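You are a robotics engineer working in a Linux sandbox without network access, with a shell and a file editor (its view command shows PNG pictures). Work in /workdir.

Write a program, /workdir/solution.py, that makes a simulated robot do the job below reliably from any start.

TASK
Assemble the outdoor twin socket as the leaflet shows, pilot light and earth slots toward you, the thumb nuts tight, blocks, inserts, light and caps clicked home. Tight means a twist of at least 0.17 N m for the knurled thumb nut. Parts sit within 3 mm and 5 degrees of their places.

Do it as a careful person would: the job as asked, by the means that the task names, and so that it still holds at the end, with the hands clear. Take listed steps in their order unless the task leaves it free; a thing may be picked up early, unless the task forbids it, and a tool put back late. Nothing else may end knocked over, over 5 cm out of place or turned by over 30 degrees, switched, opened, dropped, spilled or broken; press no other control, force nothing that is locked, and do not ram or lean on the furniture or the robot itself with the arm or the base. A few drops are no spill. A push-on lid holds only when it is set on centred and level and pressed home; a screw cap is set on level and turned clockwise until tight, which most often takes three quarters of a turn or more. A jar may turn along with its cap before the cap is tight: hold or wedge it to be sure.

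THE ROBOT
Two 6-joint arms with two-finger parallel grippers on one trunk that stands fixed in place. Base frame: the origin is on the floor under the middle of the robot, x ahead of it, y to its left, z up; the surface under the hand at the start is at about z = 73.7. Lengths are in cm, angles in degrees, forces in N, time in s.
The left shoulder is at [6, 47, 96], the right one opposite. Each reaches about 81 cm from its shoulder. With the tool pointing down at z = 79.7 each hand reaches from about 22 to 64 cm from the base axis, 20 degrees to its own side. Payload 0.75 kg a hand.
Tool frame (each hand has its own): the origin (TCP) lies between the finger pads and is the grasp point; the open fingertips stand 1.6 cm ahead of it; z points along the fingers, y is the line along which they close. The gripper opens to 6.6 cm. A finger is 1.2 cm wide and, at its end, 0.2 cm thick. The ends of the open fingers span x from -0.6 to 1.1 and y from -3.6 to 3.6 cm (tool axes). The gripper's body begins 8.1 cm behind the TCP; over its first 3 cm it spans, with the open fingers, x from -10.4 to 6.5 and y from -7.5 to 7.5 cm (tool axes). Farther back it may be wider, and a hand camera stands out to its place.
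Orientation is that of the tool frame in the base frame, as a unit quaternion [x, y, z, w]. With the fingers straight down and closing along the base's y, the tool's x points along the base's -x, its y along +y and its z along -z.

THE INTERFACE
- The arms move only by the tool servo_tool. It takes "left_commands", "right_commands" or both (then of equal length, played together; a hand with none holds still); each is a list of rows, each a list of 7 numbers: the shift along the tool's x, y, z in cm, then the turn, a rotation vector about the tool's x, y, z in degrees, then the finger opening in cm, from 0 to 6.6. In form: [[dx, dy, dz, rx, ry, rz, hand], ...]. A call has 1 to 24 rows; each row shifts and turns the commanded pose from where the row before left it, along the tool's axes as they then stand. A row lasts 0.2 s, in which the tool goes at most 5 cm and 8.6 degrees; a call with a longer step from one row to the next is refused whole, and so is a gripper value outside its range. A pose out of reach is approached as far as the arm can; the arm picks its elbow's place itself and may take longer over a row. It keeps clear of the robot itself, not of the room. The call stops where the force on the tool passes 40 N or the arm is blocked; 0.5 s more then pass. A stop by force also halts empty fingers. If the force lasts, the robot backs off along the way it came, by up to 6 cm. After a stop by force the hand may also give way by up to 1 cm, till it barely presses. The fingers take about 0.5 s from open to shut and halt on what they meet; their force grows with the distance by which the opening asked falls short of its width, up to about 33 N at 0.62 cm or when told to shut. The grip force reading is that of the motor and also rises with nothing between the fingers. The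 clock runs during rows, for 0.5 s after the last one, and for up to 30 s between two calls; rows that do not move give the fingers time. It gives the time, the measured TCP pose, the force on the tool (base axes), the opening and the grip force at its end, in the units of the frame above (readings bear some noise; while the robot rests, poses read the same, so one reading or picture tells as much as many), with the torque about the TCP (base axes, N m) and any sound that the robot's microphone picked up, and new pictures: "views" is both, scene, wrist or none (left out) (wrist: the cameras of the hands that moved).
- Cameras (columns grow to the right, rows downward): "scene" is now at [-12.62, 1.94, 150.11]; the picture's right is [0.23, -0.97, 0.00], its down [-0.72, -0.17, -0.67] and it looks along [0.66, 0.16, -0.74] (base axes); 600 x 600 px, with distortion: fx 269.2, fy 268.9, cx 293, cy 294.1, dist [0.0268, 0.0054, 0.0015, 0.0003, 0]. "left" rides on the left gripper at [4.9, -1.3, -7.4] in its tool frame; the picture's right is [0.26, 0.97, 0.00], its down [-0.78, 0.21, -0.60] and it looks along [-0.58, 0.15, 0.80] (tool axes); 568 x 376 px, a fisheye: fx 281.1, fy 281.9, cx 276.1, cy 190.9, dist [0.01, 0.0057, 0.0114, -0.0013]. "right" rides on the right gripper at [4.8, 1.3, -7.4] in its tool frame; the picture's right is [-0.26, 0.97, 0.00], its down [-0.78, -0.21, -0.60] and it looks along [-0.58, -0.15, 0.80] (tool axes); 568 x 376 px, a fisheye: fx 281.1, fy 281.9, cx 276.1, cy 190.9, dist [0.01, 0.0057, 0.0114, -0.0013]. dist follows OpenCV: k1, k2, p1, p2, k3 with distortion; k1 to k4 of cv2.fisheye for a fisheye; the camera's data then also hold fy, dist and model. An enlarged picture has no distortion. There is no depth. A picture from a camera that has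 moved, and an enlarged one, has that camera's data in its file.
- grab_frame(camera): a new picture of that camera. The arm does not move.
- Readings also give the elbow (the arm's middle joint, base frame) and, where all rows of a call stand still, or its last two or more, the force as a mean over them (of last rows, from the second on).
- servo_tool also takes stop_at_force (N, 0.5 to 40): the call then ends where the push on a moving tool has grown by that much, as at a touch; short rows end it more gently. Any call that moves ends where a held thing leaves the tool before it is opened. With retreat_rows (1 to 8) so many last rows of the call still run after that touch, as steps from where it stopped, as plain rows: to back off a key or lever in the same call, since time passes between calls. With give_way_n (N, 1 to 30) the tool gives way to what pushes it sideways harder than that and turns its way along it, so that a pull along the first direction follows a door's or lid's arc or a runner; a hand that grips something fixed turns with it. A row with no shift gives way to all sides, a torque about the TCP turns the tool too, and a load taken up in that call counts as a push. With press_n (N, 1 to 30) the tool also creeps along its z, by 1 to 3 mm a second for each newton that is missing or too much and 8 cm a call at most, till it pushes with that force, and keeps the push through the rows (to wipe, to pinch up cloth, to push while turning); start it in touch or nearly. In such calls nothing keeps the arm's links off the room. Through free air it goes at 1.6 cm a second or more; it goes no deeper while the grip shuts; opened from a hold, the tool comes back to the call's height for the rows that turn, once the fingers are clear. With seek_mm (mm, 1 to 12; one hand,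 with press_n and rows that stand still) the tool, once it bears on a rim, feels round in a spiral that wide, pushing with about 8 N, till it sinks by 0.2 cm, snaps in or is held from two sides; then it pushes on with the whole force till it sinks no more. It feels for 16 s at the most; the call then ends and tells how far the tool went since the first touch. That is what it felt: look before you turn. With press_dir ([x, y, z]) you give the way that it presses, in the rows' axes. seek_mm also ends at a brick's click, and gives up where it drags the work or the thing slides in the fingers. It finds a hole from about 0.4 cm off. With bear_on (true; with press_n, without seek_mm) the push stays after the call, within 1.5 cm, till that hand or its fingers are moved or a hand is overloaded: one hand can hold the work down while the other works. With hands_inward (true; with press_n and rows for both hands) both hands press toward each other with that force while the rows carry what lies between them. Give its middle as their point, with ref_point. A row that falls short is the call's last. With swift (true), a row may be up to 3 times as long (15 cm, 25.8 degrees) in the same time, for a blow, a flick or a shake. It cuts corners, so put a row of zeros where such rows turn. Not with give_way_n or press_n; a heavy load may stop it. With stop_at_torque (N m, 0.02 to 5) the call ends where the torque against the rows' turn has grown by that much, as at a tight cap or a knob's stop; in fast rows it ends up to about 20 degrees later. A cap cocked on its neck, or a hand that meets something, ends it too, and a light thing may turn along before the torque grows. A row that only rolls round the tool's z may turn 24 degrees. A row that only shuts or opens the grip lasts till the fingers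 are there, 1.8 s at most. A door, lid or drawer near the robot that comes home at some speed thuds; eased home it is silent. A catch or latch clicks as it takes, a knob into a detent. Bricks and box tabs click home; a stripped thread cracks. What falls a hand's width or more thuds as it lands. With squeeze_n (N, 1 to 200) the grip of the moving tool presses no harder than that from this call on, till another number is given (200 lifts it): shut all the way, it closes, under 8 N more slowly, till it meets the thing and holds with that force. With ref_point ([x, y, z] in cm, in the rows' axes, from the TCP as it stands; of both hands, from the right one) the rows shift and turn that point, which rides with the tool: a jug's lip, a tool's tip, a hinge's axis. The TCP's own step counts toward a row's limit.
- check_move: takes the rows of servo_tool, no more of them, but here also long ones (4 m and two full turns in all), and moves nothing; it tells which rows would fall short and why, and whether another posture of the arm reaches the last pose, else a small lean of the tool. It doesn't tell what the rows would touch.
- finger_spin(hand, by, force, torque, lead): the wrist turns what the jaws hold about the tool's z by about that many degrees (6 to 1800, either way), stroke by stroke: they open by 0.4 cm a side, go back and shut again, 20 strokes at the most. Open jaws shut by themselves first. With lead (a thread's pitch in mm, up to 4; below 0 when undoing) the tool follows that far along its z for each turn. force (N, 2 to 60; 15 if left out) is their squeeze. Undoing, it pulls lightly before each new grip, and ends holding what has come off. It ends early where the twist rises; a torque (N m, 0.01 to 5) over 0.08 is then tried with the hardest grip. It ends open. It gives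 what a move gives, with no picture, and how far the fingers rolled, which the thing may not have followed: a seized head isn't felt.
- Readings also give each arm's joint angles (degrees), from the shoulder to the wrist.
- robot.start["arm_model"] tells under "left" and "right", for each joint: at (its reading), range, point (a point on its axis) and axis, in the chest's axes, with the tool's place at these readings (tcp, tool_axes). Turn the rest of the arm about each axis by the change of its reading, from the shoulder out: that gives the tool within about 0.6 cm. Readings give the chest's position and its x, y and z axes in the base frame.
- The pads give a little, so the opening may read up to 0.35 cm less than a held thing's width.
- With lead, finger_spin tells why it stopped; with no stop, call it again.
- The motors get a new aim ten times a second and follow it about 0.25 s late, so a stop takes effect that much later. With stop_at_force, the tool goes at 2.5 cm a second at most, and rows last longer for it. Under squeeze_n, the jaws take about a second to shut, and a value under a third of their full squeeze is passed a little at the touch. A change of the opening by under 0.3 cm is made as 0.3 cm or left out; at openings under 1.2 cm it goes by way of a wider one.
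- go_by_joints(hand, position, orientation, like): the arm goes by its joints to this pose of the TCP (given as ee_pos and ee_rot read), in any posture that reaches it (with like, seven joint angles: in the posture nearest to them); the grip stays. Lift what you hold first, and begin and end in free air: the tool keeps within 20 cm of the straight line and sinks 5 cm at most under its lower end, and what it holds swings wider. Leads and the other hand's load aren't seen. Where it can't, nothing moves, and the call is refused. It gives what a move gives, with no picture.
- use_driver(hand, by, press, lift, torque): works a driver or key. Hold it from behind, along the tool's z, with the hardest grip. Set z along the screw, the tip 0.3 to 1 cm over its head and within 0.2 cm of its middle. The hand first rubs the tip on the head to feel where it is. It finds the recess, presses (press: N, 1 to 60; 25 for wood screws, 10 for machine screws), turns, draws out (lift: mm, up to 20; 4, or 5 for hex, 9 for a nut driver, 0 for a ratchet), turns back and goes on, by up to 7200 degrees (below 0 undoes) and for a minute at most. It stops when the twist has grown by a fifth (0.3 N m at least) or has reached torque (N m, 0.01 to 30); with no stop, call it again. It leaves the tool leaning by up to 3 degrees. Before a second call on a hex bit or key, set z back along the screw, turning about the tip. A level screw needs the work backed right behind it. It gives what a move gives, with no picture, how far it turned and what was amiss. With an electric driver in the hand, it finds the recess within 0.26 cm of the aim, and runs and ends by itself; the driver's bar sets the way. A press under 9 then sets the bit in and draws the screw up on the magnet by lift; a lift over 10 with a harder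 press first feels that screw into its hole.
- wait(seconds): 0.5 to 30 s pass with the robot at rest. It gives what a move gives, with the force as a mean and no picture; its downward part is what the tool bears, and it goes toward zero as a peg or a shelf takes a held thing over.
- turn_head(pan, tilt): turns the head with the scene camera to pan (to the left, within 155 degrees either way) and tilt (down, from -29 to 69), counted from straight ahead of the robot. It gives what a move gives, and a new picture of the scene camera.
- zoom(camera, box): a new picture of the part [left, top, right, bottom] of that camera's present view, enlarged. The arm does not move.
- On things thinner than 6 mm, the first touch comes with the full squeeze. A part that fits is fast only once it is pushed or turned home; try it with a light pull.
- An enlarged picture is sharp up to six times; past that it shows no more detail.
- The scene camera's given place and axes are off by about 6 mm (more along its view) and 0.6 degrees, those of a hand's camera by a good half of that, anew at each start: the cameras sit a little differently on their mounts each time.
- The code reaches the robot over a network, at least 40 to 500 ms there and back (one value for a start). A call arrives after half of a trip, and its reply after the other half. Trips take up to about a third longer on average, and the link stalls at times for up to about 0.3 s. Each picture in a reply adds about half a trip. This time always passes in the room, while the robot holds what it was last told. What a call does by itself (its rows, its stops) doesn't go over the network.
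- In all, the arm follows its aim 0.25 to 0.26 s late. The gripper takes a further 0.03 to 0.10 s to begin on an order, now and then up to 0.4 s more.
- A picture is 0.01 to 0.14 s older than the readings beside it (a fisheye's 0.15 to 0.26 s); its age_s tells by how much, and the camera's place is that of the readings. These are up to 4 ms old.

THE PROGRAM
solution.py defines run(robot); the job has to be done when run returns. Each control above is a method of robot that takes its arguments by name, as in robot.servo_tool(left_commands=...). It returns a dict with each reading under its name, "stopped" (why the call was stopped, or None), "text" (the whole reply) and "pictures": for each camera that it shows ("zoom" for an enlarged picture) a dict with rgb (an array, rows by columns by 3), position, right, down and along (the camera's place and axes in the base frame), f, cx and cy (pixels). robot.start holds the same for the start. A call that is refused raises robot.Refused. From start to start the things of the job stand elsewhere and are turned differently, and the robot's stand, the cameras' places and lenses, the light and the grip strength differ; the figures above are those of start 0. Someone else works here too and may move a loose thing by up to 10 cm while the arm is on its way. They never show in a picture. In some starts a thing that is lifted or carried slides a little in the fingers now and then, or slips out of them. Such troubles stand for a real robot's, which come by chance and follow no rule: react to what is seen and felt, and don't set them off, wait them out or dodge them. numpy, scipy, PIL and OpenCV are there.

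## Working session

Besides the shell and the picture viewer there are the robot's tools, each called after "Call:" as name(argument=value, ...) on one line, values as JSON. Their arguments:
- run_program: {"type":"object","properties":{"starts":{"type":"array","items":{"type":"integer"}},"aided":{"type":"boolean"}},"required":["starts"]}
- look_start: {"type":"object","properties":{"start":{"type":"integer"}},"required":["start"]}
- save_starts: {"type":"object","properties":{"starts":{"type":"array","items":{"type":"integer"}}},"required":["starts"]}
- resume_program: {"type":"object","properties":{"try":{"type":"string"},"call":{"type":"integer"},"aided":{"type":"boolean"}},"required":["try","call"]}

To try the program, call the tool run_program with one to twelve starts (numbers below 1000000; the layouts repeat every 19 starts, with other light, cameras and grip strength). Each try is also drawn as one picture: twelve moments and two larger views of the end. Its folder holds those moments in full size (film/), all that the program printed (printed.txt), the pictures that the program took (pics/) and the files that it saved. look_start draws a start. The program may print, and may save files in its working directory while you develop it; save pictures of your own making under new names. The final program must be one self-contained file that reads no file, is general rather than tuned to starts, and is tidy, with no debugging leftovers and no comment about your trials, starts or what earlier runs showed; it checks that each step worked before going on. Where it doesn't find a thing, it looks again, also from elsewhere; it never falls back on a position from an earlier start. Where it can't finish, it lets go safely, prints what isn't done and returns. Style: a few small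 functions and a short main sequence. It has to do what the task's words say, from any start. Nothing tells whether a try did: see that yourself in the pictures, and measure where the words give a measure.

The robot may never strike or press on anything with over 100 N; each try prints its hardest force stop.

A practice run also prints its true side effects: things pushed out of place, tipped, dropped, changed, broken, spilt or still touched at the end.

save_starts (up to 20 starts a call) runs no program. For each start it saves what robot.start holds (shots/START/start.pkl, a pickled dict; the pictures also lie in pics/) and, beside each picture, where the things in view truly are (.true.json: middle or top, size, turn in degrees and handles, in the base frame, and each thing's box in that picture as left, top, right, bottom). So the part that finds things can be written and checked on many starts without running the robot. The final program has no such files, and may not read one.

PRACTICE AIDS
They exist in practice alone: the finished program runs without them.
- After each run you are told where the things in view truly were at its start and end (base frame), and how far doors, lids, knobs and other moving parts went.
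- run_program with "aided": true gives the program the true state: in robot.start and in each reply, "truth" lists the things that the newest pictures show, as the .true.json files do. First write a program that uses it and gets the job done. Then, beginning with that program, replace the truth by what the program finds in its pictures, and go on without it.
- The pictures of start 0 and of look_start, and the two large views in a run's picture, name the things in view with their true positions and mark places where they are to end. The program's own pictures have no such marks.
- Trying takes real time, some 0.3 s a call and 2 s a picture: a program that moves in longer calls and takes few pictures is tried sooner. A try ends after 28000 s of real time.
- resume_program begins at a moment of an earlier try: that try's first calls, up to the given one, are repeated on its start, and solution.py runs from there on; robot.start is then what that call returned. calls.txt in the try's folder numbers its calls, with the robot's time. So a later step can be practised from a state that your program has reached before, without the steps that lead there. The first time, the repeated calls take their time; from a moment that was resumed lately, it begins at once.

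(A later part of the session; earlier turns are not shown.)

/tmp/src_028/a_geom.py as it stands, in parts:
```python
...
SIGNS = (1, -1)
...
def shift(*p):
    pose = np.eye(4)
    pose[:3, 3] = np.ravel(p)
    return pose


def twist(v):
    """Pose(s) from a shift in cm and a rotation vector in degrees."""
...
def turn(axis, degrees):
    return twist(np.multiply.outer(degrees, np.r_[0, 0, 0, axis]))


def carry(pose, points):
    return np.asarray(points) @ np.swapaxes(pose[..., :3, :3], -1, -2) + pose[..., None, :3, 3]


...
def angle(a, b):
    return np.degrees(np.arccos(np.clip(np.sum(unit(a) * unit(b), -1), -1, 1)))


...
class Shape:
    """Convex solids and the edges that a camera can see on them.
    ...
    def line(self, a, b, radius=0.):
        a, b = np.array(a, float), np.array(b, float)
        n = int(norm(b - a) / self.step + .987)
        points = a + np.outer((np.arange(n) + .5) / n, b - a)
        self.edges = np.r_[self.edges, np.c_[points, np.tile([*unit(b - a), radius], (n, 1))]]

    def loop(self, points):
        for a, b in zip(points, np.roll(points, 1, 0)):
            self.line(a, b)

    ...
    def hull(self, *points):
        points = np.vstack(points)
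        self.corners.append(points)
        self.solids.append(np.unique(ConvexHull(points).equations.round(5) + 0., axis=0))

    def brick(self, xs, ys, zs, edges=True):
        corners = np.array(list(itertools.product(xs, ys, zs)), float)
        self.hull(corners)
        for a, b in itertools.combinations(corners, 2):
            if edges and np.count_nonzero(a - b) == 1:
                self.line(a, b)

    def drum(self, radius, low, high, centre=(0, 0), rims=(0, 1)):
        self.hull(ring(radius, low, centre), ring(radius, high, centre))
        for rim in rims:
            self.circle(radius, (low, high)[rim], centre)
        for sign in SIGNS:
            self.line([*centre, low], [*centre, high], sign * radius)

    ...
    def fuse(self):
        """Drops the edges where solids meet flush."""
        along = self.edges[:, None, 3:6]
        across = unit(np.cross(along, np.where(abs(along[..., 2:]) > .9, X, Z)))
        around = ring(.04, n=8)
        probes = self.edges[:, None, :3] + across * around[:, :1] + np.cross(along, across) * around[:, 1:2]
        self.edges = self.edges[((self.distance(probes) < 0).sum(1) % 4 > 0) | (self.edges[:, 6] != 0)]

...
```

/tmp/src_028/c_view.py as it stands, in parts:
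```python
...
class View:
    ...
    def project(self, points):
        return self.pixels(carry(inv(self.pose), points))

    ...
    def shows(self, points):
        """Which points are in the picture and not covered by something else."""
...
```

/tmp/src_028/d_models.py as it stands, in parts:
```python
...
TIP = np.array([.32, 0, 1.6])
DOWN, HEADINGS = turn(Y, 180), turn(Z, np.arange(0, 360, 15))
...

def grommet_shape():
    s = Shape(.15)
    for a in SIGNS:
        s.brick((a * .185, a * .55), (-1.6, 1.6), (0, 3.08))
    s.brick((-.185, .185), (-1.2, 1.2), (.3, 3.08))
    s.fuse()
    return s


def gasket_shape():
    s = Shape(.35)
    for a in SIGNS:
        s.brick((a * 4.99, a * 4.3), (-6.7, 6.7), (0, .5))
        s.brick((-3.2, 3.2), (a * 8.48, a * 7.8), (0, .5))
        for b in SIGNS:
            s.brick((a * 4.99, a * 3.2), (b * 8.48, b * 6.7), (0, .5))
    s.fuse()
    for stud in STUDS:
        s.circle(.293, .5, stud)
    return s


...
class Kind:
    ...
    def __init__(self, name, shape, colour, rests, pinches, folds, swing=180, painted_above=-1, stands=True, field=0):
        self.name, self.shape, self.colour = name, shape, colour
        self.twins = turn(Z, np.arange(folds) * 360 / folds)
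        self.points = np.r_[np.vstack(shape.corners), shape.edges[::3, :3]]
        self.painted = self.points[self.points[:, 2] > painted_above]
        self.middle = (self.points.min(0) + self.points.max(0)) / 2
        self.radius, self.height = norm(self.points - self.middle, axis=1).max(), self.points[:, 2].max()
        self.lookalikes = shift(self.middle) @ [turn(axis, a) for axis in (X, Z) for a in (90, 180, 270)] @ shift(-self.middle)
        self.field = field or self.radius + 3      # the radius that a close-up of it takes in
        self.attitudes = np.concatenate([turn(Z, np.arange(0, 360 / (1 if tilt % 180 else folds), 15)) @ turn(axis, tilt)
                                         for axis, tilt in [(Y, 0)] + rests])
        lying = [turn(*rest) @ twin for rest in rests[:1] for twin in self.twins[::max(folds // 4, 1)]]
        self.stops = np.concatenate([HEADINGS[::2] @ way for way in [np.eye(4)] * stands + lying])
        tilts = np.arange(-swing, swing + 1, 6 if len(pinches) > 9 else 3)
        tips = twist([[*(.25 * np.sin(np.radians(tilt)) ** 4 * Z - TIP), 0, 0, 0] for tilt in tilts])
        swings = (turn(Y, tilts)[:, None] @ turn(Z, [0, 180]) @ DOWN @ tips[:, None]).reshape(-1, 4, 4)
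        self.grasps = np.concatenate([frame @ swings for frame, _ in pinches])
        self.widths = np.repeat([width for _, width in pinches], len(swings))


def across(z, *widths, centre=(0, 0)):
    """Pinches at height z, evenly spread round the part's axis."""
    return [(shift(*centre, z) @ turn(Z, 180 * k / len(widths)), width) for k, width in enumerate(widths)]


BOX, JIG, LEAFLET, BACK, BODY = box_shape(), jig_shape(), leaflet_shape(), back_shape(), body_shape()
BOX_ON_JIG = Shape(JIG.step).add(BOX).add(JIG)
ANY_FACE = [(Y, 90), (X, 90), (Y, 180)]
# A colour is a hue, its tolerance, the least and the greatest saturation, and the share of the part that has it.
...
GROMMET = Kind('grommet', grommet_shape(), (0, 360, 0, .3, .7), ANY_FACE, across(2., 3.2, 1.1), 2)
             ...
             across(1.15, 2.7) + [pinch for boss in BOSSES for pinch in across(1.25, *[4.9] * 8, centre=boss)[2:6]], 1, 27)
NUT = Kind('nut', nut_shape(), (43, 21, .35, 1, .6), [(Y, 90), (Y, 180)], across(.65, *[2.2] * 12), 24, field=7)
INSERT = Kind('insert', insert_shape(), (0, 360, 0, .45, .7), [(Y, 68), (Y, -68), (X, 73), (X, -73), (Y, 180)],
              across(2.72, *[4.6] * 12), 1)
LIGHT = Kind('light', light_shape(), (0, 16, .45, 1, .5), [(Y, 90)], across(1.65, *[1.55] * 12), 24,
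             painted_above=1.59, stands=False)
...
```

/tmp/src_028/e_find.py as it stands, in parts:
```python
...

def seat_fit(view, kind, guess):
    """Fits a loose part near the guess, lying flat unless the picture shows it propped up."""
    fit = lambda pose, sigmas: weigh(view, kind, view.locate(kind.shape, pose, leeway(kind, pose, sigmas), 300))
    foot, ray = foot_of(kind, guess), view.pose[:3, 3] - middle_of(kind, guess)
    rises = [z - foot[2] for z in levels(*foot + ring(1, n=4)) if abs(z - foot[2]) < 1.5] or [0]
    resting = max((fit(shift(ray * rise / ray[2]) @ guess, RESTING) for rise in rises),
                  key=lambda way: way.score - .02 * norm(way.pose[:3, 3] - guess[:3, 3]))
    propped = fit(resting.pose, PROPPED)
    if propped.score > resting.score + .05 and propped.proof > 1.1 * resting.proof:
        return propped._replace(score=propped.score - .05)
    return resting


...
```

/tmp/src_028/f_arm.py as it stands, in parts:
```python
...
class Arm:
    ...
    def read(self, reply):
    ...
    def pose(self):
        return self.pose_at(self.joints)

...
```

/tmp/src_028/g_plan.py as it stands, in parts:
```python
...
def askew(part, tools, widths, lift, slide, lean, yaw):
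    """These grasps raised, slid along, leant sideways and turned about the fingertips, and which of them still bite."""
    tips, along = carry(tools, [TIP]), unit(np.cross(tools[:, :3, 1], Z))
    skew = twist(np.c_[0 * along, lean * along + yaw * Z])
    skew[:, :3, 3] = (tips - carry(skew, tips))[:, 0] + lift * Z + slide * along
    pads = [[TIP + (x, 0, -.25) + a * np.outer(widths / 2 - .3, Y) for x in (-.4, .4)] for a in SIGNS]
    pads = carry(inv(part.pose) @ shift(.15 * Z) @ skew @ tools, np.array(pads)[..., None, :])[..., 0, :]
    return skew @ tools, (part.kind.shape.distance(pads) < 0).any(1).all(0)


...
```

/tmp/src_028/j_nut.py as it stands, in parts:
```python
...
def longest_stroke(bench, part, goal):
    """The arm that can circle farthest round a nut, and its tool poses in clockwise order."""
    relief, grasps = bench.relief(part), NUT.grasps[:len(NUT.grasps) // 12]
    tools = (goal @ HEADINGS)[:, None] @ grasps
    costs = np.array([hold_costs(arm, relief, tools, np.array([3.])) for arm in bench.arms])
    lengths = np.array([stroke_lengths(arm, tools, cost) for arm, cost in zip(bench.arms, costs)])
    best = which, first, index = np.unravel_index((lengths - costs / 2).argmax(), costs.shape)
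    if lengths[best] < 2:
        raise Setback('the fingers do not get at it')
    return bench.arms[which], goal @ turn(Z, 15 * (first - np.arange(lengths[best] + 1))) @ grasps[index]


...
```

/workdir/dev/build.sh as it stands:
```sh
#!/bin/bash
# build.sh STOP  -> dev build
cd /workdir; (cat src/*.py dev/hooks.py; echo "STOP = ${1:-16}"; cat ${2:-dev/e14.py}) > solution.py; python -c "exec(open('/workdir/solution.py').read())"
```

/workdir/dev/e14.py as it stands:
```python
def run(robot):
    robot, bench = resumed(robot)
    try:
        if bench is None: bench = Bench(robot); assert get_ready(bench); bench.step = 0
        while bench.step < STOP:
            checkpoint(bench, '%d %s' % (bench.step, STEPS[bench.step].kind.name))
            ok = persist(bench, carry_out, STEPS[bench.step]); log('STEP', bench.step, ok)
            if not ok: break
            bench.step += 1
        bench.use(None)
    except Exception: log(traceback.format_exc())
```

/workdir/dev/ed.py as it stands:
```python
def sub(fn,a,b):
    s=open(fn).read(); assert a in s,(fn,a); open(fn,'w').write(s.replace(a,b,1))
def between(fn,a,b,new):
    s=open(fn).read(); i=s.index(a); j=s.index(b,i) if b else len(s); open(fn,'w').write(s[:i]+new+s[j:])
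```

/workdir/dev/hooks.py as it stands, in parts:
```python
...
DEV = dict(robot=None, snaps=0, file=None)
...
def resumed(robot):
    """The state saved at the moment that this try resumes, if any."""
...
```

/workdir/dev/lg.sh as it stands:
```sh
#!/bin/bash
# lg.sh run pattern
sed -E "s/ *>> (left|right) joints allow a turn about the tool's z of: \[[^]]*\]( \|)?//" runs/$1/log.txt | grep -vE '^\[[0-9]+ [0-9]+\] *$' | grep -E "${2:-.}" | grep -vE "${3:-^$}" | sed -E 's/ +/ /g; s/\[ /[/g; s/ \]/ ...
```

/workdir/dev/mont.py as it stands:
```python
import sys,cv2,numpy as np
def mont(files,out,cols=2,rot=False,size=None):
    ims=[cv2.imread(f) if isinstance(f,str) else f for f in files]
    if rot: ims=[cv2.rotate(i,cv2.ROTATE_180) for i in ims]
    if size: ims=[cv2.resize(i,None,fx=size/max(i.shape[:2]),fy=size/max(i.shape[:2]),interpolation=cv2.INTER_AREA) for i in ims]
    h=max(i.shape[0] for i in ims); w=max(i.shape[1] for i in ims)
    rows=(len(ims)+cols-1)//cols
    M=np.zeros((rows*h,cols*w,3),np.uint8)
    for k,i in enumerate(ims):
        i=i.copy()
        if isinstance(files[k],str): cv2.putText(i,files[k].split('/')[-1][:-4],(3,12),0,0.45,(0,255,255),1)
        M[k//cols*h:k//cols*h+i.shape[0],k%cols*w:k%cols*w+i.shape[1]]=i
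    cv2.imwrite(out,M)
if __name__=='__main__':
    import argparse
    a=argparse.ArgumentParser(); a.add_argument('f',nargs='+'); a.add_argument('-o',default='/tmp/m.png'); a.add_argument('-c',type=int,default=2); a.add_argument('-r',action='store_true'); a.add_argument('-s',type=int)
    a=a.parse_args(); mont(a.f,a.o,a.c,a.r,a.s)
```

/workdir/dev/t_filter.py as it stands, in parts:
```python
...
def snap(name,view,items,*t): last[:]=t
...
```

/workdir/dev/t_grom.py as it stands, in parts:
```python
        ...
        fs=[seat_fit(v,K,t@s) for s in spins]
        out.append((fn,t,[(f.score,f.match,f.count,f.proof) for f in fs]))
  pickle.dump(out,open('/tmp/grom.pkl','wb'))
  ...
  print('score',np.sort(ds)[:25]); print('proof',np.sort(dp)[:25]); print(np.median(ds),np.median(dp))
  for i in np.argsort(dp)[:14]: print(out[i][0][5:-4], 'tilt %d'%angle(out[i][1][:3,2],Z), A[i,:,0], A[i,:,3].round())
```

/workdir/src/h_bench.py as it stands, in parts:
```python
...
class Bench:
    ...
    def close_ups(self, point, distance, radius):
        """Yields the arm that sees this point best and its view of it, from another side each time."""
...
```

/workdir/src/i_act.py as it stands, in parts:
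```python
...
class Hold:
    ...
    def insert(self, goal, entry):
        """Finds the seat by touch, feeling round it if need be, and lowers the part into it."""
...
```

View /tmp/m.png

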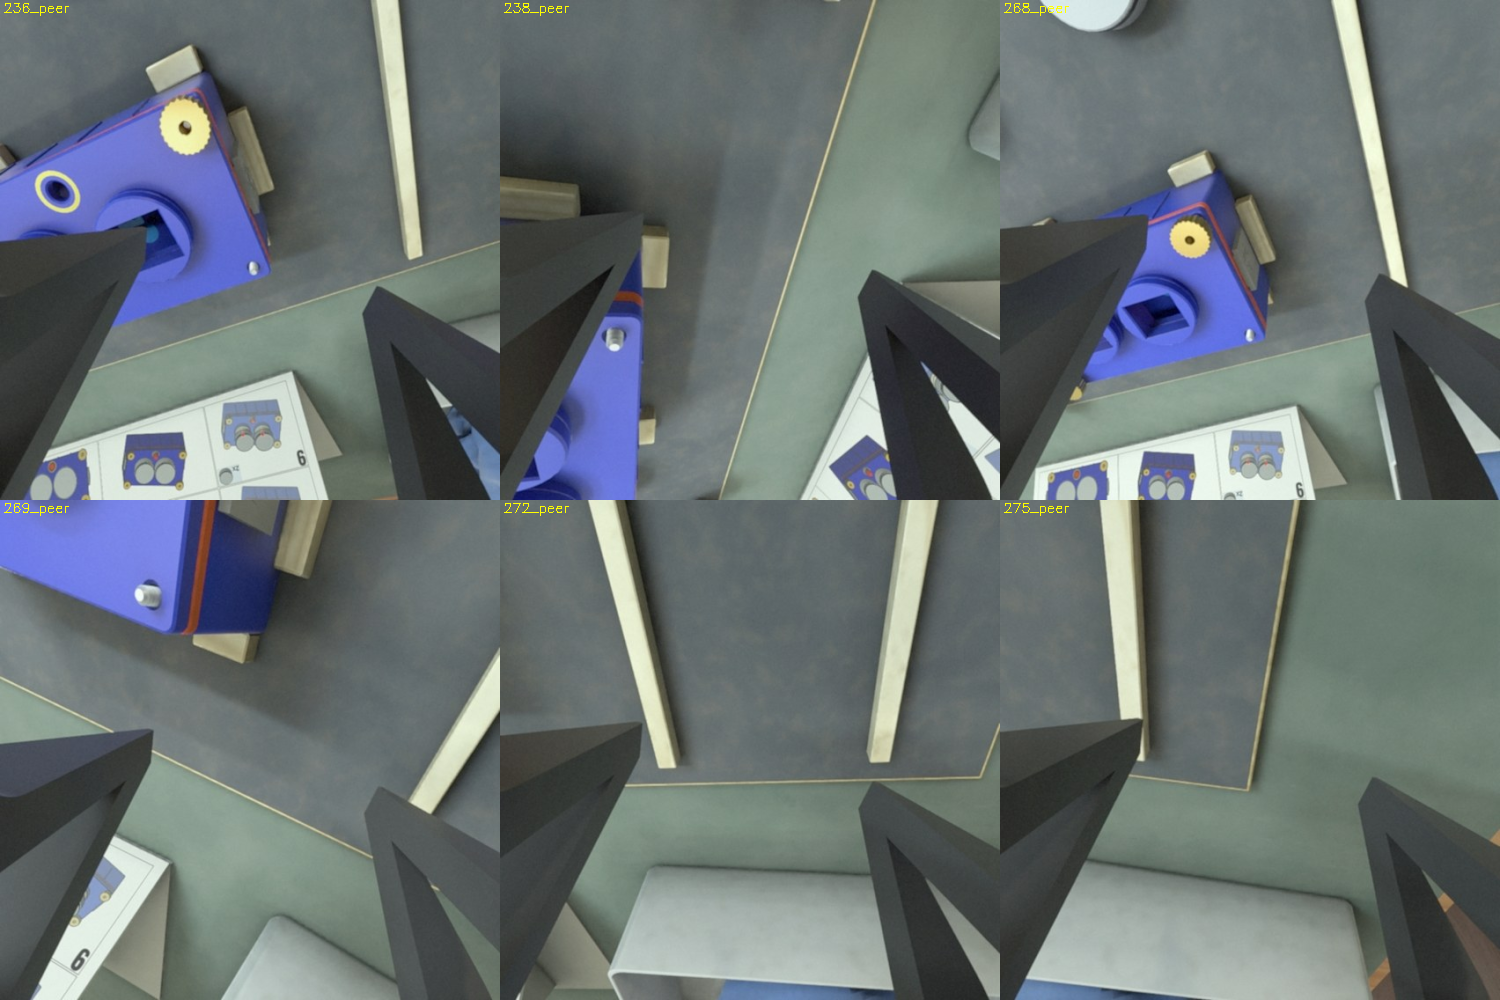

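View /workdir/runs/029_start105/film.png

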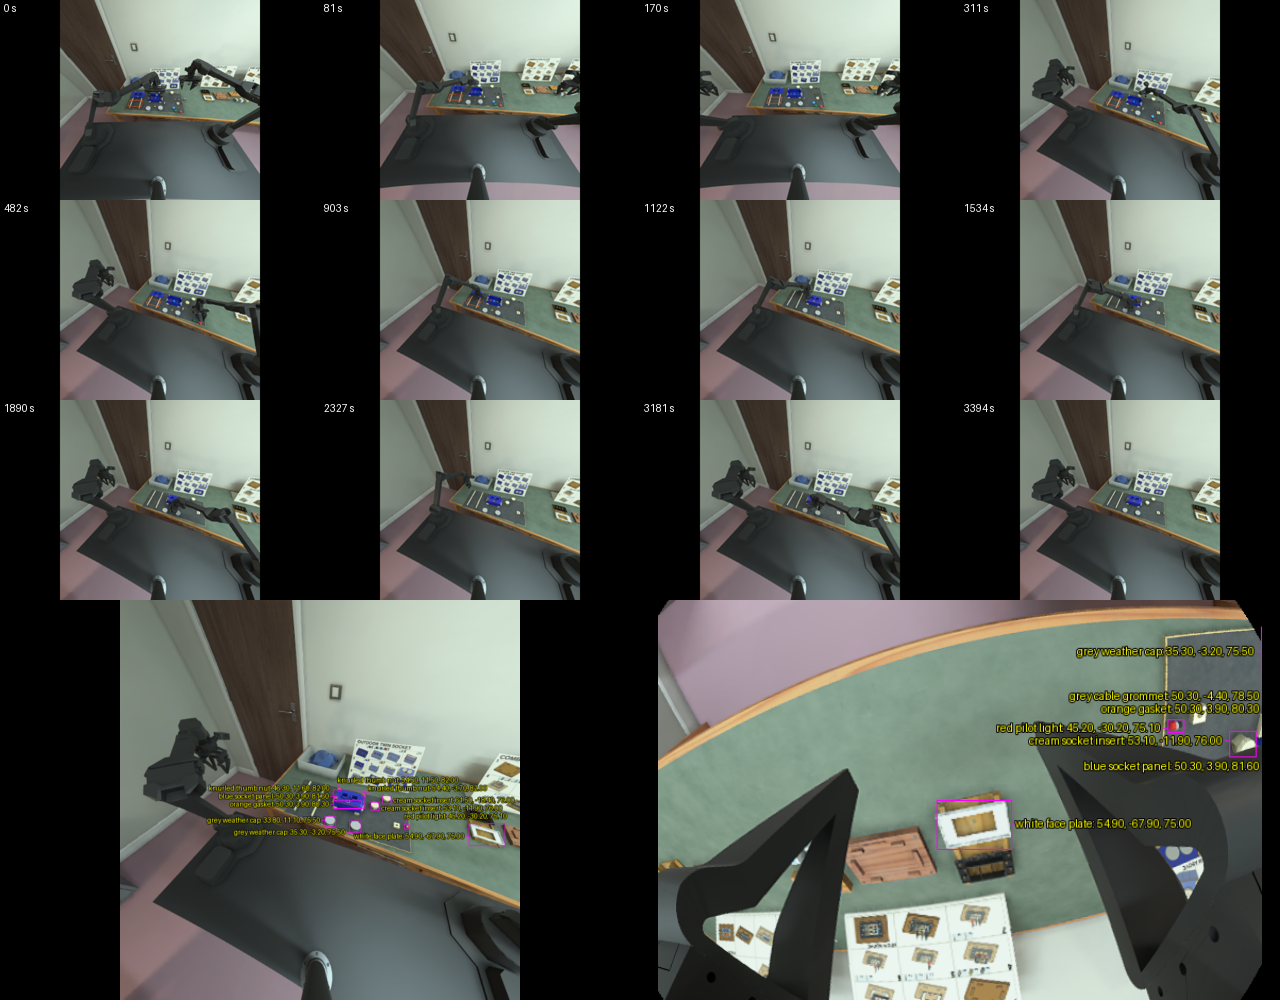

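```bash
cd /workdir && for r in runs/01[5-9]* runs/02*; do awk -v r=${r#runs/} '/CHECKPOINT/{s=$4" "$5} /gripped/{g++; w=$4} / plan /{p=$4" tilt "$12} / place /{q=$0; sub(/.*place/,"",q); gsub(/ +/," ",q)} /SETBACK.*left the tool/{print r, $1,$2, "step",s,"grip#",g,w,p,$7, substr(q,1,50)}' $r/log.txt 2>/dev/null; done; cat > dev/e16.py <<'E'
def run(robot):
    robot, bench = resumed(robot)
    for y in (3, -3):
        for k, (arm, view) in zip(range(3), bench.close_ups(np.array([0, y, 7.]), 14, 5)):
            snap('hole', view, [], [(t['centre'], t['tilt']) for t in DEV['truth'] if 'nut' in t['name']])
E
dev/build.sh 16 dev/e16.py
```

```text
020_start6 [319 614] step  grip# 1 2.04 left tilt 17 14  10 24 3.83 [ -4.1 7.6 6.85 0. 0. 150. ] [ -52. 46
020_start6 [341 654] step  grip# 1 2.04 left tilt 17 14  10 24 3.83 [ -4.1 7.6 6.85 0. 0. 150. ] [ -52. 46
020_start6 [364 691] step  grip# 1 2.04 left tilt 17 14  10 24 3.83 [ -4.1 7.6 6.85 0. 0. 150. ] [ -52. 46
020_start6 [385 726] step  grip# 1 2.04 left tilt 17 14  10 24 3.83 [ -4.1 7.6 6.85 0. 0. 150. ] [ -52. 46
020_start6 [406 766] step  grip# 1 2.04 left tilt 17 14  10 24 3.83 [ -4.1 7.6 6.85 0. 0. 150. ] [ -52. 46
020_start6 [429 802] step  grip# 1 2.04 left tilt 17 14  10 24 3.83 [ -4.1 7.6 6.85 0. 0. 150. ] [ -52. 46
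020_start6 [451 836] step  grip# 1 2.04 left tilt 17 11  10 24 3.83 [ -4.1 7.6 6.85 0. 0. 150. ] [ -52. 46
021_start42 [608 1034] step 8 nut grip# 15 2.03 right tilt 42 11  21 24 8.72 [ 4.1 -7.6 6.85 0. 0. -45. ] [34. 60. 
021_start42 [674 1140] step 8 nut grip# 15 2.03 right tilt 42 11  21 24 8.72 [ 4.1 -7.6 6.85 0. 0. -45. ] [34. 60. 
021_start42 [687 1160] step 8 nut grip# 15 2.03 right tilt 42 11  21 24 8.72 [ 4.1 -7.6 6.85 0. 0. -45. ] [34. 60. 
021_start42 [700 1179] step 8 nut grip# 15 2.03 right tilt 42 10  21 24 8.72 [ 4.1 -7.6 6.85 0. 0. -45. ] [34. 60. 
021_start42 [714 1199] step 8 nut grip# 15 2.03 right tilt 42 12  21 24 8.72 [ 4.1 -7.6 6.85 0. 0. -45. ] [34. 60. 
021_start46 [404 688] step 5 gasket grip# 14 0.59 left tilt 0 5  1 2 0.69 [ 0. -8.35 2.75 -0. -0. -90. ] [ 49. 55.
021_start46 [684 1113] step 8 nut grip# 19 2.10 right tilt 42 11  22 24 8.27 [ 4.1 -7.6 6.85 0. 0. -30. ] [29. 55. 
021_start46 [698 1134] step 8 nut grip# 19 2.10 right tilt 42 11  22 24 8.27 [ 4.1 -7.6 6.85 0. 0. -30. ] [29. 55. 
021_start51 [138 309] step  grip# 1 4.48 left tilt 49 14  7 24 2.32 [-13. 4. 0. 0. 0. 105.] [-72. 51. 76. 5
021_start51 [843 1744] step 7 nut grip# 24 2.05 left tilt 30 13  88 24 9.38 [-14.99 10. 0. 0. 0. 120. ] [ -65. 35.
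022_start37 [278 494] step 3 grommet grip# 9 0.99 right tilt 2 12  8 2 7.25 [-13. -4. 0. 0. 0. 180.] [ 57. 52. 61. -
024_start103 [525 1110] step 7 nut grip# 16 2.06 left tilt 12 3  10 24 4.38 [ -4.1 7.6 7.1 0. 0. 150. ] [ -39. 34.
024_start103 [556 1163] step 7 nut grip# 16 2.06 left tilt 12 3  10 24 4.38 [ -4.1 7.6 7.1 0. 0. 150. ] [ -39. 34.
024_start103 [588 1216] step 7 nut grip# 16 2.06 left tilt 12 3  10 24 4.38 [ -4.1 7.6 7.1 0. 0. 150. ] [ -39. 34.
025_start107 [493 903] step 8 nut grip# 16 2.09 right tilt 30 4  20 24 4.56 [ -4.1 7.6 7.1 0. 0. -60. ] [ -40. 35.
025_start107 [902 1706] step 12 insert grip# 23 4.45 left tilt 5 5  0 1 2.32 [0. 3. 5.82 0. 0. 0. ] [-45. 48. 52. 3. 
025_start110 [635 1376] step 9 nut grip# 15 2.05 left tilt 30 6  18 24 11.32 [ 4.1 7.6 7.1 -0. -0. -90. ] [-46. 52
025_start111 [73 153] step  grip# 1 4.47 left tilt 30 left 
025_start113 [385 636] step 6 panel grip# 13 4.90 left tilt 11 4  0 1 3.85 [0. 0. 6.3 0. 0. 0. ] [ -38. 54. 48. -13
029_start105 [768 1537] step 9 nut grip# 19 2.06 left tilt 17 11  5 24 9.26 [ 4.1 7.6 7.1 0. 0. 75. ] [-42. 51. 53.
029_start114 [621 1158] step 9 nut grip# 16 2.04 left tilt 5 5  25 24 11.09 [-15. -17.01 0. 0. 0. 30. ] [63. 54. 
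```

Call:
resume_program(try="029_start105", call=1077, aided=true)

```text
start 105: the program ran to its end; ended at 2203 s after 14 calls; force stops 0; side effects: none; picture: runs/030_start105/film.png
truly, at the start (base frame, cm): orange gasket middle [45.2, 27.6, 75.7], turned -94.0 degrees; blue socket panel middle [60.1, 26.5, 76.5], turned -94.0 degrees; grey cable grommet middle [44.5, -8.5, 75.8], turned 79.0 degrees; grey cable grommet middle [52.1, -35.8, 74.8], turned 170.0 degrees; red terminal block middle [32.9, -26.4, 75.1], turned 115.0 degrees; blue terminal block middle [38.4, -19.1, 75.1], turned 132.0 degrees; green terminal block middle [34.4, -20.9, 75.1], turned -89.0 degrees; knurled thumb nut middle [40.3, 3.3, 74.9], turned 123.0 degrees; knurled thumb nut middle [62.3, -27.8, 74.9], turned 123.0 degrees; knurled thumb nut middle [51.6, -23.0, 74.9], turned -94.0 degrees; knurled thumb nut middle [51.2, -28.0, 74.9], turned -94.0 degrees; cream socket insert middle [64.6, -2.6, 76.0], turned 143.0 degrees; grey weather cap middle [37.9, -3.3, 75.5], turned -114.0 degrees; cream socket insert middle [63.1, -20.1, 76.0], turned 60.0 degrees; grey weather cap middle [37.4, 11.1, 75.5], turned -176.0 degrees; red pilot light middle [46.5, -31.2, 75.1], turned -98.0 degrees
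truly, at the end (base frame, cm): orange gasket middle [50.3, 3.9, 80.3], turned 90.0 degrees; blue socket panel middle [50.3, 3.9, 81.6], turned -91.0 degrees; grey cable grommet middle [50.3, -4.4, 78.5], turned -91.0 degrees; red terminal block middle [50.4, 8.3, 75.9], turned -90.0 degrees; blue terminal block middle [50.3, 3.9, 75.9], turned 89.0 degrees; green terminal block middle [50.3, -0.5, 75.9], turned -90.0 degrees; knurled thumb nut middle [46.3, 11.6, 82.0], turned -70.0 degrees; knurled thumb nut middle [47.3, -0.9, 75.3], turned 93.0 degrees; knurled thumb nut middle [54.4, -3.7, 82.0], turned 51.0 degrees; knurled thumb nut middle [54.5, 11.5, 82.0], turned -166.0 degrees; cream socket insert middle [53.1, -11.9, 76.0], turned -151.0 degrees; grey weather cap middle [35.3, -3.2, 75.5], turned -110.0 degrees; cream socket insert middle [61.5, -18.4, 76.0], turned 64.0 degrees; grey weather cap middle [33.8, 11.1, 75.5], turned -172.0 degrees; red pilot light middle [45.2, -30.2, 75.1], turned 176.0 degrees; blue socket housing middle [50.3, 3.9, 78.1], turned -90.0 degrees
```

```bash
cd /workdir && dev/lg.sh 029_start115 . '_box' | awk -F'[][ ]' '$2>=912 && $2<=1000' | cut -c1-150 | head -42; S=runs/029_start115/snaps; python dev/mont.py $(dev/lg.sh 029_start115 '#' _box | awk -F'[][ #]+' -v S=$S '$2>=912 && $2<=1000 && $4 ~ /pick|exam/ {print S"/"$4".jpg"}' | head -3) -c 3 -s 500
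```

```text
[914 1674] #281_inspect insert 0.92 176 0.28 [-0. -0.01 0.03 0.2 0.2 0.09]
[914 1674] STEP 12 True
[914 1674] CHECKPOINT 13 light cpu 179
[920 1689] #282_examine light tilt 89 [0.41 0.73 0.15 0.49 0.15 0.5]
[920 1689] plan right cost 21.9 take 8.7 w 1.55 tilt 16 skew [1. -2. -7.] [42. 41. 84. -15. 66. 24.]
[922 1693] #283_pick 0.58 170 [-0.1 -0.02 0.02 0.14 -0.05 -0.]
[922 1693] settle [-0.04 0.3 1.52] [0.42 -1.25 -0.96 0.03 2.35 -0.26]
[923 1695] settle [0.03 0.19 0.15] [0.18 0.07 -0.47 0.01 0.43 -0.16]
[923 1695] settle [-0.1 0.58 1.7] [0.64 -1.42 -1.11 0.32 2.59 -0.28]
[924 1696] settle [0.2 -0.04 0.05] [-0.24 0.14 -0.41 0.13 0.17 -0.18]
[925 1698] gripped 0.00 of 1.55 force 23.00 off [-0.14 -0. -0.47 0. -1.79 -0.]
[925 1698] SETBACK it is not in the fingers 
[926 1699] limp [-6.35 -26.23 1.4] [-0.6 -1. 1.9] [-0.01 -0.04 -0.02]
[934 1711] GONE light [-6.11 -26.19 1.19] True
[937 1718] found light [-6.27 -26.54 0.76] tilt 89 score 0.32
[937 1718] #284_peer [-6.11 -26.19 1.19]
[939 1721] #285_examine light tilt 89 [0.31 0.61 0.08 0.43 0.01 0.35]
[939 1721] plan right cost 28.2 take 11.5 w 1.55 tilt 28 skew [9. -2. -4.] [42. 51. 68. -16. 86. 23.]
[941 1727] #286_pick 0.63 140 [-0.12 -0.09 0.01 0.16 -0.02 -0.]
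[941 1727] settle [-0.11 0.52 1.49] [0.46 -0.84 -1.45 0.35 2.53 -0.38]
[942 1729] settle [0.16 0. 0.15] [-0.11 0.04 -0.43 -0.03 0.26 -0.38]
[942 1729] settle [-0.04 0.57 1.63] [0.51 -1.19 -1.16 0.26 2.29 -0.34]
[943 1730] settle [-0.01 0.15 0.05] [0.14 0.02 -0.18 0.07 0.07 -0.14]
[944 1732] gripped 0.00 of 1.55 force 23.10 off [0.14 0. -0.49 0. -1.9 -0.]
[944 1732] SETBACK it is not in the fingers 
[945 1732] limp [-6.41 -26.3 1.48] [0.7 1.2 4.2] [0.04 0.06 0.05]
[953 1745] GONE light [-6.01 -26.28 1.17] True
[955 1751] found light [-6.29 -26.59 0.8] tilt 90 score 0.33
[955 1751] #287_peer [-6.01 -26.28 1.17]
[958 1755] #288_examine light tilt 89 [0.29 0.56 0.19 0.54 0.12 0.37]
[958 1755] plan right cost 26.3 take 9.6 w 1.55 tilt 28 skew [9. -2. -4.] [40. 53. 64. -11. 90. 31.]
[960 1761] #289_pick 0.63 140 [-0.08 -0.12 -0.03 -0.3 -0.13 0.]
[960 1761] settle [-0.03 0.44 1.51] [0.3 -1.02 -1.18 0.35 2.14 0.03]
[961 1763] settle [0.05 0.02 -0.01] [-0.03 0.18 -0.33 0.03 0.2 0.03]
[961 1763] settle [-0.03 0.61 1.48] [0.53 -0.79 -1.54 0.28 2.43 0.15]
[962 1764] settle [0.01 0.11 0.03] [0.07 0.13 -0.34 0.1 0.22 0.15]
[963 1765] gripped 0.00 of 1.55 force 22.40 off [0.14 -0. -0.46 0. -1.78 -0.]
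[963 1765] SETBACK it is not in the fingers 
[964 1766] limp [-6.34 -26.3 1.5] [2.6 2.7 2.7] [0. 0.05 -0.02]
[972 1779] GONE light [-5.99 -26.36 1.22] True
[974 1785] #290_peer [-5.99 -26.36 1.22]
[987 1802] #291_peer (11, -5, 0)
```

View /tmp/m.png

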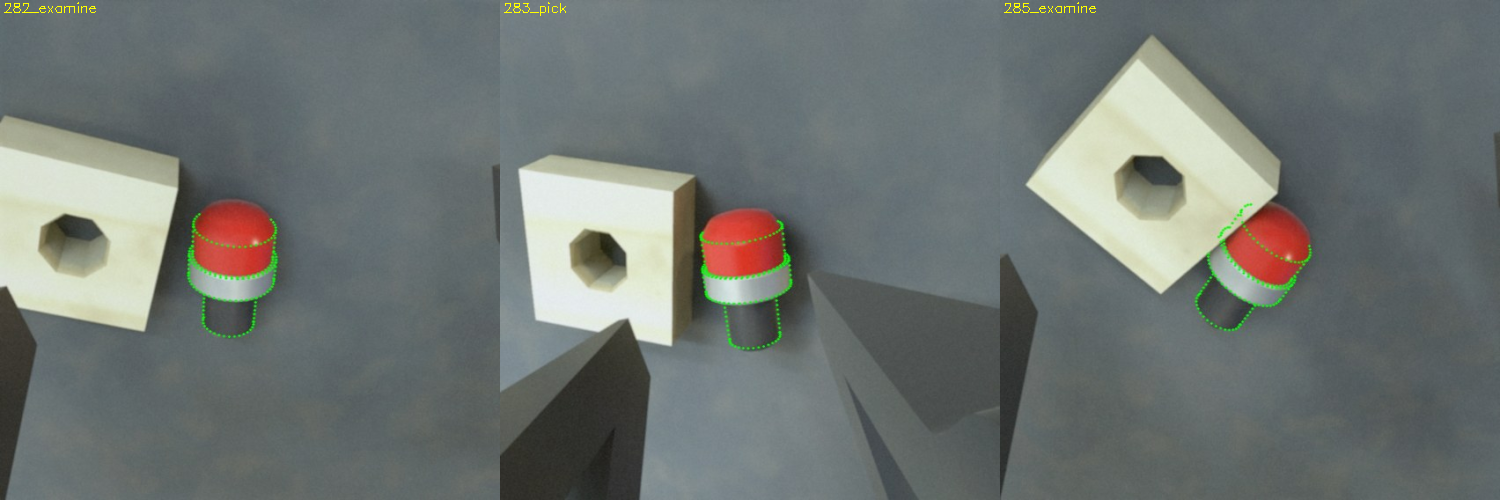

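```bash
cd /workdir && dev/lg.sh 029_start115 . '_box|settle|_peer' | awk -F'[][ ]' '$2>=987 && $2<=1045' | cut -c1-150 | head -14; echo; for r in runs/02[1-9]*; do awk -v r=${r#runs/} '/CHECKPOINT/{s=$4" "$5} /_examine/{k=$4" "$5" "$6" "$7} / plan /{t=$8; sk=$0; sub(/.*skew/,"",sk); sub(/\].*/,"]",sk)} /gripped/{ if (t>5 || $4<$6-.6) print r, k, "take", t, sk, "w", $4, $6}' $r/log.txt 2>/dev/null; done | sed -E 's/ +/ /g' | cut -c1-110
```

```text
[1004 1843] found light [-7.48 -26.94 1.2] tilt 10 score 0.15
[1007 1848] #297_examine light tilt 89 [0.24 0.55 0.05 0.32 0.04 0.28]
[1007 1848] plan right cost 22.2 take 9.1 w 1.55 tilt 22 skew [-7. -0. 0.] [42. 44. 80. -16. 73. -128.]
[1009 1854] #298_pick 0.63 157 [0.16 0.06 -0.13 -0.32 0.14 -0.]
[1012 1859] gripped 1.38 of 1.55 force 28.60 off [0.07 0. -0.32 -0. 0.25 -0.]
[1014 1860] #299_held 0.69 [-0.04 -0. 0.04 0.01 0.67 -0.6] n 105 w 1.38 
[1014 1860] place 311 24 13.08 [-14.12 -16.36 0.8 -52.38 90.73 -90.73] [47. 28. 108. 8. 29. 63.]
[1018 1868] #300_held 0.64 [-0.07 -0.03 0.11 0.02 -0.88 -0.24] n 104 w 1.38 
[1020 1870] put [-0.02 0.02 -0.16]
[1021 1871] limp [-12.87 -17.09 0.85] [-0.4 -1.2 1.7] [0.04 0.02 -0.02]
[1026 1877] #301_examine light tilt 90 [0.39 0.69 0.1 0.33 -0.06 0.2]
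[1026 1877] plan right cost 8.1 take 3.5 w 1.55 tilt 48 skew [0. -0. 0.] [33. 55. 71. 37. 87. -138.]
[1029 1885] #302_pick 0.76 162 [0.01 0. 0.08 0.26 -0.01 -0.]
[1032 1889] gripped 1.43 of 1.55 force 29.40 off [-0.05 -0. 0. -0. 0.02 -0.]

021_start19 grommet tilt 90 [1.16 take 6.6 [ 0. 0. -0.] w 3.08 3.20
021_start40 grommet tilt 89 [1.12 take 7.1 [-0. -0. 0.] w 3.11 3.20
021_start42 grommet tilt 0 [0.37 take 11.8 [ 4. -0. -39.] w 1.25 3.20
021_start42 grommet tilt 0 [0.44 take 9.5 [13. 0. -5.] w 0.99 1.10
021_start46 cap tilt 0 [0.52 take 9.9 [ 7. -0. -14.] w 5.88 5.70
021_start51 insert tilt 0 [0.47 take 16.1 [ -9. 0. -10.] w 4.48 4.60
021_start51 blue block tilt 77 take 5.6 [ 0. -0. 0.] w 2.50 2.60
021_start51 green block tilt 89 take 6.4 [-0. -0. -0.] w 2.53 2.60
021_start51 nut tilt 0 [0.27 take 3.7 [ 0. 0. -0.] w 0.00 2.20
021_start51 nut tilt 0 [0.27 take 3.9 [ 0. 0. -0.] w 0.00 2.20
021_start54 cap tilt 0 [0.49 take 9.6 [21. 0. 2.] w 0.00 5.70
021_start54 red block tilt 89 take 6.1 [-0. 0. 0.] w 2.50 2.60
022_start22 grommet tilt 0 [0.48 take 5.5 [ 6. 0. -4.] w 0.99 1.10
022_start22 red block tilt 89 take 5.1 [-0. 0. -0.] w 2.51 2.60
022_start27 cap tilt 0 [0.56 take 12.8 [ -9. 0. -13.] w 5.70 5.70
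022_start31 insert tilt 0 [0.43 take 5.7 [ 6. 0. -4.] w 4.49 4.60
022_start32 nut tilt 0 [0.39 take 15.7 [12. 0. -7.] w 2.05 2.20
022_start32 insert tilt 0 [0.49 take 17.0 [-5. 0. 5.] w 4.46 4.60
022_start32 green block tilt 90 take 5.3 [-0. -0. 0.] w 2.51 2.60
022_start33 cap tilt 0 [0.48 take 9.0 [-6. -0. -4.] w 5.58 5.70
022_start35 cap tilt 0 [0.5 take 9.3 [-12. 0. 7.] w 5.75 5.70
022_start37 grommet tilt 0 [0.49 take 9.0 [-11. -0. -9.] w 3.31 3.20
023_start20 nut tilt 1 [0.36 take 6.3 [-0. 0. 0.] w 2.05 2.20
023_start20 light tilt 90 [0.33 take 10.9 [15. 0. -4.] w 0.00 1.55
023_start20 light tilt 89 [0.44 take 9.6 [ 6. -0. 3.] w 1.42 1.55
023_start24 insert tilt 0 [0.46 take 6.8 [ 6. -0. -3.] w 4.53 4.60
023_start24 green block tilt 90 take 5.1 [ 0. -0. -0.] w 2.50 2.60
023_start24 nut tilt 90 [0.34 take 5.5 [0. 0. 0.] w 2.05 2.20
023_start25 grommet tilt 0 [0.43 take 6.4 [-16. -0. -11.] w 0.96 1.10
023_start25 light tilt 89 [0.28 take 6.7 [-0. -0. 0.] w 1.36 1.55
023_start41 grommet tilt 0 [0.45 take 5.6 [ 6. -0. -4.] w 1.01 1.10
023_start41 red block tilt 89 take 5.1 [ 0. -0. -0.] w 2.53 2.60
023_start61 grommet tilt 0 [0.41 take 14.8 [ 8. -0. -14.] w 3.36 3.20
023_start70 nut tilt 0 [0.41 take 15.7 [12. 0. -7.] w 2.13 2.20
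023_start70 insert tilt 0 [0.51 take 17.3 [-5. 0. 5.] w 4.44 4.60
024_start102 insert tilt 0 [0.45 take 5.4 [0. 0. 0.] w 4.44 4.60
024_start103 cap tilt 0 [0.56 take 12.9 [ -9. 0. -13.] w 5.71 5.70
024_start61 grommet tilt 0 [0.3 take 16.9 [ 14. 0. -16.] w 3.56 3.20
024_start70 nut tilt 0 [0.41 take 15.7 [12. -0. -7.] w 2.06 2.20
024_start70 insert tilt 0 [0.51 take 17.4 [-5. -0. 5.] w 4.44 4.60
024_start70 green block tilt 89 take 5.3 [ 0. 0. -0.] w 2.52 2.60
024_start70 light tilt 90 [0.32 take 9.4 [0. 0. 0.] w 1.40 1.55
024_start97 green block tilt 0 take 5.5 [-0. -0. -0.] w 1.52 1.60
025_start105 insert tilt 0 [0.5 take 16.3 [-9. -0. 10.] w 4.47 4.60
025_start107 insert tilt 0 [0.44 take 6.3 [ 6. 0. -4.] w 4.41 4.60
025_start109 light tilt 90 [ take 9.8 [ 0. 0. -0.] w 1.37 1.55
025_start110 red block tilt 89 take 5.1 [ 0. 0. -0.] w 2.51 2.60
025_start110 nut tilt 0 [0.36 take 7.4 [-4. 0. -6.] w 2.05 2.20
025_start111 insert tilt 0 [0.47 take 6.8 [ 6. -0. -3.] w 4.50 4.60
025_start111 cap tilt 0 [0.49 take 9.5 [-12. 0. 7.] w 5.73 5.70
025_start111 light tilt 89 [0.3 take 6.0 [ 0. 0. -0.] w 1.38 1.55
025_start112 nut tilt 0 [0.37 take 6.3 [-0. -0. 0.] w 2.05 2.20
025_start113 grommet tilt 0 [0.49 take 9.7 [-11. -0. -8.] w 3.22 3.20
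029_start105 insert tilt 0 [0.49 take 11.0 [-5. 0. 5.] w 4.41 4.60
029_start105 nut tilt 110 [ take 0.7 [ 0. -0. 0.] w 0.00 2.20
029_start115 light tilt 89 [0.41 take 8.7 [ 1. -2. -7.] w 0.00 1.55
029_start115 light tilt 89 [0.31 take 11.5 [ 9. -2. -4.] w 0.00 1.55
029_start115 light tilt 89 [0.29 take 9.6 [ 9. -2. -4.] w 0.00 1.55
029_start115 light tilt 89 [0.24 take 9.1 [-7. -0. 0.] w 1.38 1.55
029_start117 grommet tilt 0 [0.47 take 5.3 [ 6. -0. -4.] w 0.99 1.10
029_start118 grommet tilt 0 [0.44 take 14.6 [ 8. -0. -14.] w 3.29 3.20
029_start119 insert tilt 0 [0.44 take 5.2 [ 6. 0. -3.] w 4.51 4.60
```

```bash
cd /workdir && cat > /tmp/e.py <<'E'
exec(open('dev/ed.py').read())
M='src/d_models.py'
between(M,"def grommet_shape():","def gasket_shape():",'''def grommet_shape():
    s = Shape(.15)
    for a in SIGNS:
        s.prism([(a * .185, .15), (a * .335, 0), (a * .55, 0), (a * .55, 3.08), (a * .185, 3.08)], 1.6)
    s.brick((-.185, .185), (-1.2, 1.2), (.3, 3.08))
    s.fuse()
    return s


''')
sub('src/a_geom.py',"    def drum(self,",'''    def prism(self, section, half_y):
        ends = [np.insert(section, 1, a * half_y, axis=1) for a in SIGNS]
        self.hull(*ends)
        for end in ends:
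            self.loop(end)
        for a, b in zip(*ends):
            self.line(a, b)

    def drum(self,''')
between(M,"        tips = twist([[*(.25","        self.widths =",'''        swings = (turn(Y, tilts)[:, None] @ turn(Z, [0, 180]) @ DOWN @ shift(-TIP)).reshape(-1, 4, 4)
        self.grasps = np.concatenate([frame @ swings for frame, _ in pinches])
        self.grasps[:, :3, 3] += .25 * (1 - self.grasps[:, 2, 2:3] ** 2) ** 2 * self.grasps[:, :3, 2]
''')
sub(M,'''

BOX, JIG, LEAFLET''','''

def endwise(length):
    return [(shift(length / 2 * Z) @ turn(X, 90), length)]


BOX, JIG, LEAFLET''')
sub(M,"across(.65, *[2.2] * 12), 24, field=7)","across(.65, *[2.2] * 12) + endwise(1.3), 24, field=7)")
sub(M,"across(1.65, *[1.55] * 12), 24,","across(1.65, *[1.55] * 12) + endwise(2.55), 24,")
sub('src/j_nut.py',"NUT.grasps[:len(NUT.grasps) // 12]","NUT.grasps[abs(NUT.grasps[:, 1, 1]) > .999]")
sub('src/g_plan.py',"np.outer(widths / 2 - .3, Y)","np.outer(np.maximum(widths / 2 - .3, .4 * widths), Y)")
sub('src/e_find.py',"def seat_fit(view, kind, guess):",'''def grooved(view, pose):
    """How much a grommet's top, its only plain edge, looks like one of the others."""
    spots = carry(pose, [(x, y, GROMMET.height) for y in np.linspace(-.9, .9, 9) for x in np.linspace(-.42, .42, 15)])
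    if angle(pose[:3, 2], view.pose[:3, 3] - spots[0]) > 75 or view.shows(spots).mean() < .95:
        return 0.
    columns, rows = np.clip(view.project(spots), 0, view.size - 1).astype(int).T
    profile = np.median(view.tone[rows, columns].mean(1).reshape(9, -1), 0)
    return np.ptp(profile) / (profile.mean() + 20)


def seat_fit(view, kind, guess):''')
E
python /tmp/e.py; sed -i 's/\[(f.score,f.match,f.count,f.proof) for f in fs\]/[(f.score,f.match,f.count,f.proof,grooved(v,f.pose)) for f in fs]/; s/A\[i,:,3\].round())/A[i,:,3].round(), A[i,:,4])/' dev/t_grom.py; cat >> dev/t_grom.py <<'E'
  g=A[:,:,4]; print('true', np.sort(g[:,0])[-16:]); w=g[:,1:].ravel(); print('false', np.sort(w[w>0])[:24], (w>0).sum())
E
python dev/t_grom.py
```

```text
(133, 4, 5)
score [0.002 0.007 0.014 0.017 0.017 0.021 0.024 0.024 0.043 0.044 0.05  0.05  0.054 0.058 0.066 0.072 0.075 0.081 0.088 0.094 0.096 0.138 0.141 0.143 0.15 ]
proof [0.988 1.036 1.044 1.05  1.053 1.075 1.085 1.085 1.117 1.121 1.122 1.147 1.156 1.163 1.169 1.204 1.271 1.272 1.293 1.31  1.338 1.338 1.371 1.394 1.396]
0.17887447347732813 1.4972264312268235
029_start114/snaps/081_examine tilt 90 [0.337 0.252 0.314 0.258] [102.  85. 103.  81.] [0. 0. 0. 0.]
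029_start114/snaps/080_examine tilt 90 [0.372 0.208 0.348 0.235] [102.  69.  98.  63.] [0.    0.    0.    0.316]
024_start95/snaps/080_examine tilt 89 [0.404 0.223 0.386 0.185] [111.  51. 106.  57.] [0. 0. 0. 0.]
029_start119/snaps/090_examine tilt 89 [0.386 0.249 0.365 0.228] [106.  77. 101.  81.] [0.    0.201 0.    0.   ]
029_start97/snaps/094_examine tilt 89 [0.435 0.309 0.433 0.216] [125.  84. 119.  69.] [0.    0.835 0.326 0.   ]
029_start97/snaps/093_examine tilt 89 [0.411 0.184 0.354 0.119] [118.  63. 110.  42.] [0.    0.774 0.    0.   ]
024_start97/snaps/082_examine tilt 89 [0.432 0.214 0.418 0.283] [129.  66. 119.  79.] [0.    0.    0.281 0.821]
024_start97/snaps/081_examine tilt 89 [0.393 0.144 0.351 0.221] [113.  44. 104.  63.] [0.    0.    0.    0.683]
024_start95/snaps/079_examine tilt 89 [0.355 0.256 0.305 0.215] [114.  83. 102.  79.] [0.    0.    0.    0.148]
024_start70/snaps/080_examine tilt 0 [0.353 0.16  0.155 0.174] [76. 47. 49. 68.] [0.017 0.    0.    0.   ]
023_start24/snaps/099_examine tilt 89 [0.405 0.213 0.361 0.203] [131.  83. 117.  72.] [0.    0.    0.26  0.285]
029_start97/snaps/098_examine tilt 179 [0.382 0.354 0.365 0.266] [105.  92.  89.  75.] [0.    0.8   0.555 0.   ]
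023_start24/snaps/098_examine tilt 89 [0.362 0.22  0.308 0.201] [119.  75. 103.  65.] [0.    0.    0.227 0.   ]
029_start119/snaps/092_examine tilt 89 [0.372 0.245 0.284 0.217] [96. 63. 83. 64.] [0.069 0.    0.    0.   ]
true [0.045 0.046 0.049 0.051 0.051 0.053 0.054 0.057 0.059 0.066 0.067 0.068 0.069 0.081 0.087 0.117]
false [0.148 0.179 0.201 0.227 0.236 0.26  0.281 0.285 0.316 0.326 0.339 0.387 0.389 0.399 0.412 0.43  0.534 0.538 0.555 0.591 0.592 0.594 0.599 0.627] 71/workdir/dev/t_grom.py:26: RuntimeWarning: divide by zero encountered in divide
  ds=A[:,0,0]-A[:,1:,0].max(1); dp=A[:,0,3]/A[:,1:,3].max(1)
```

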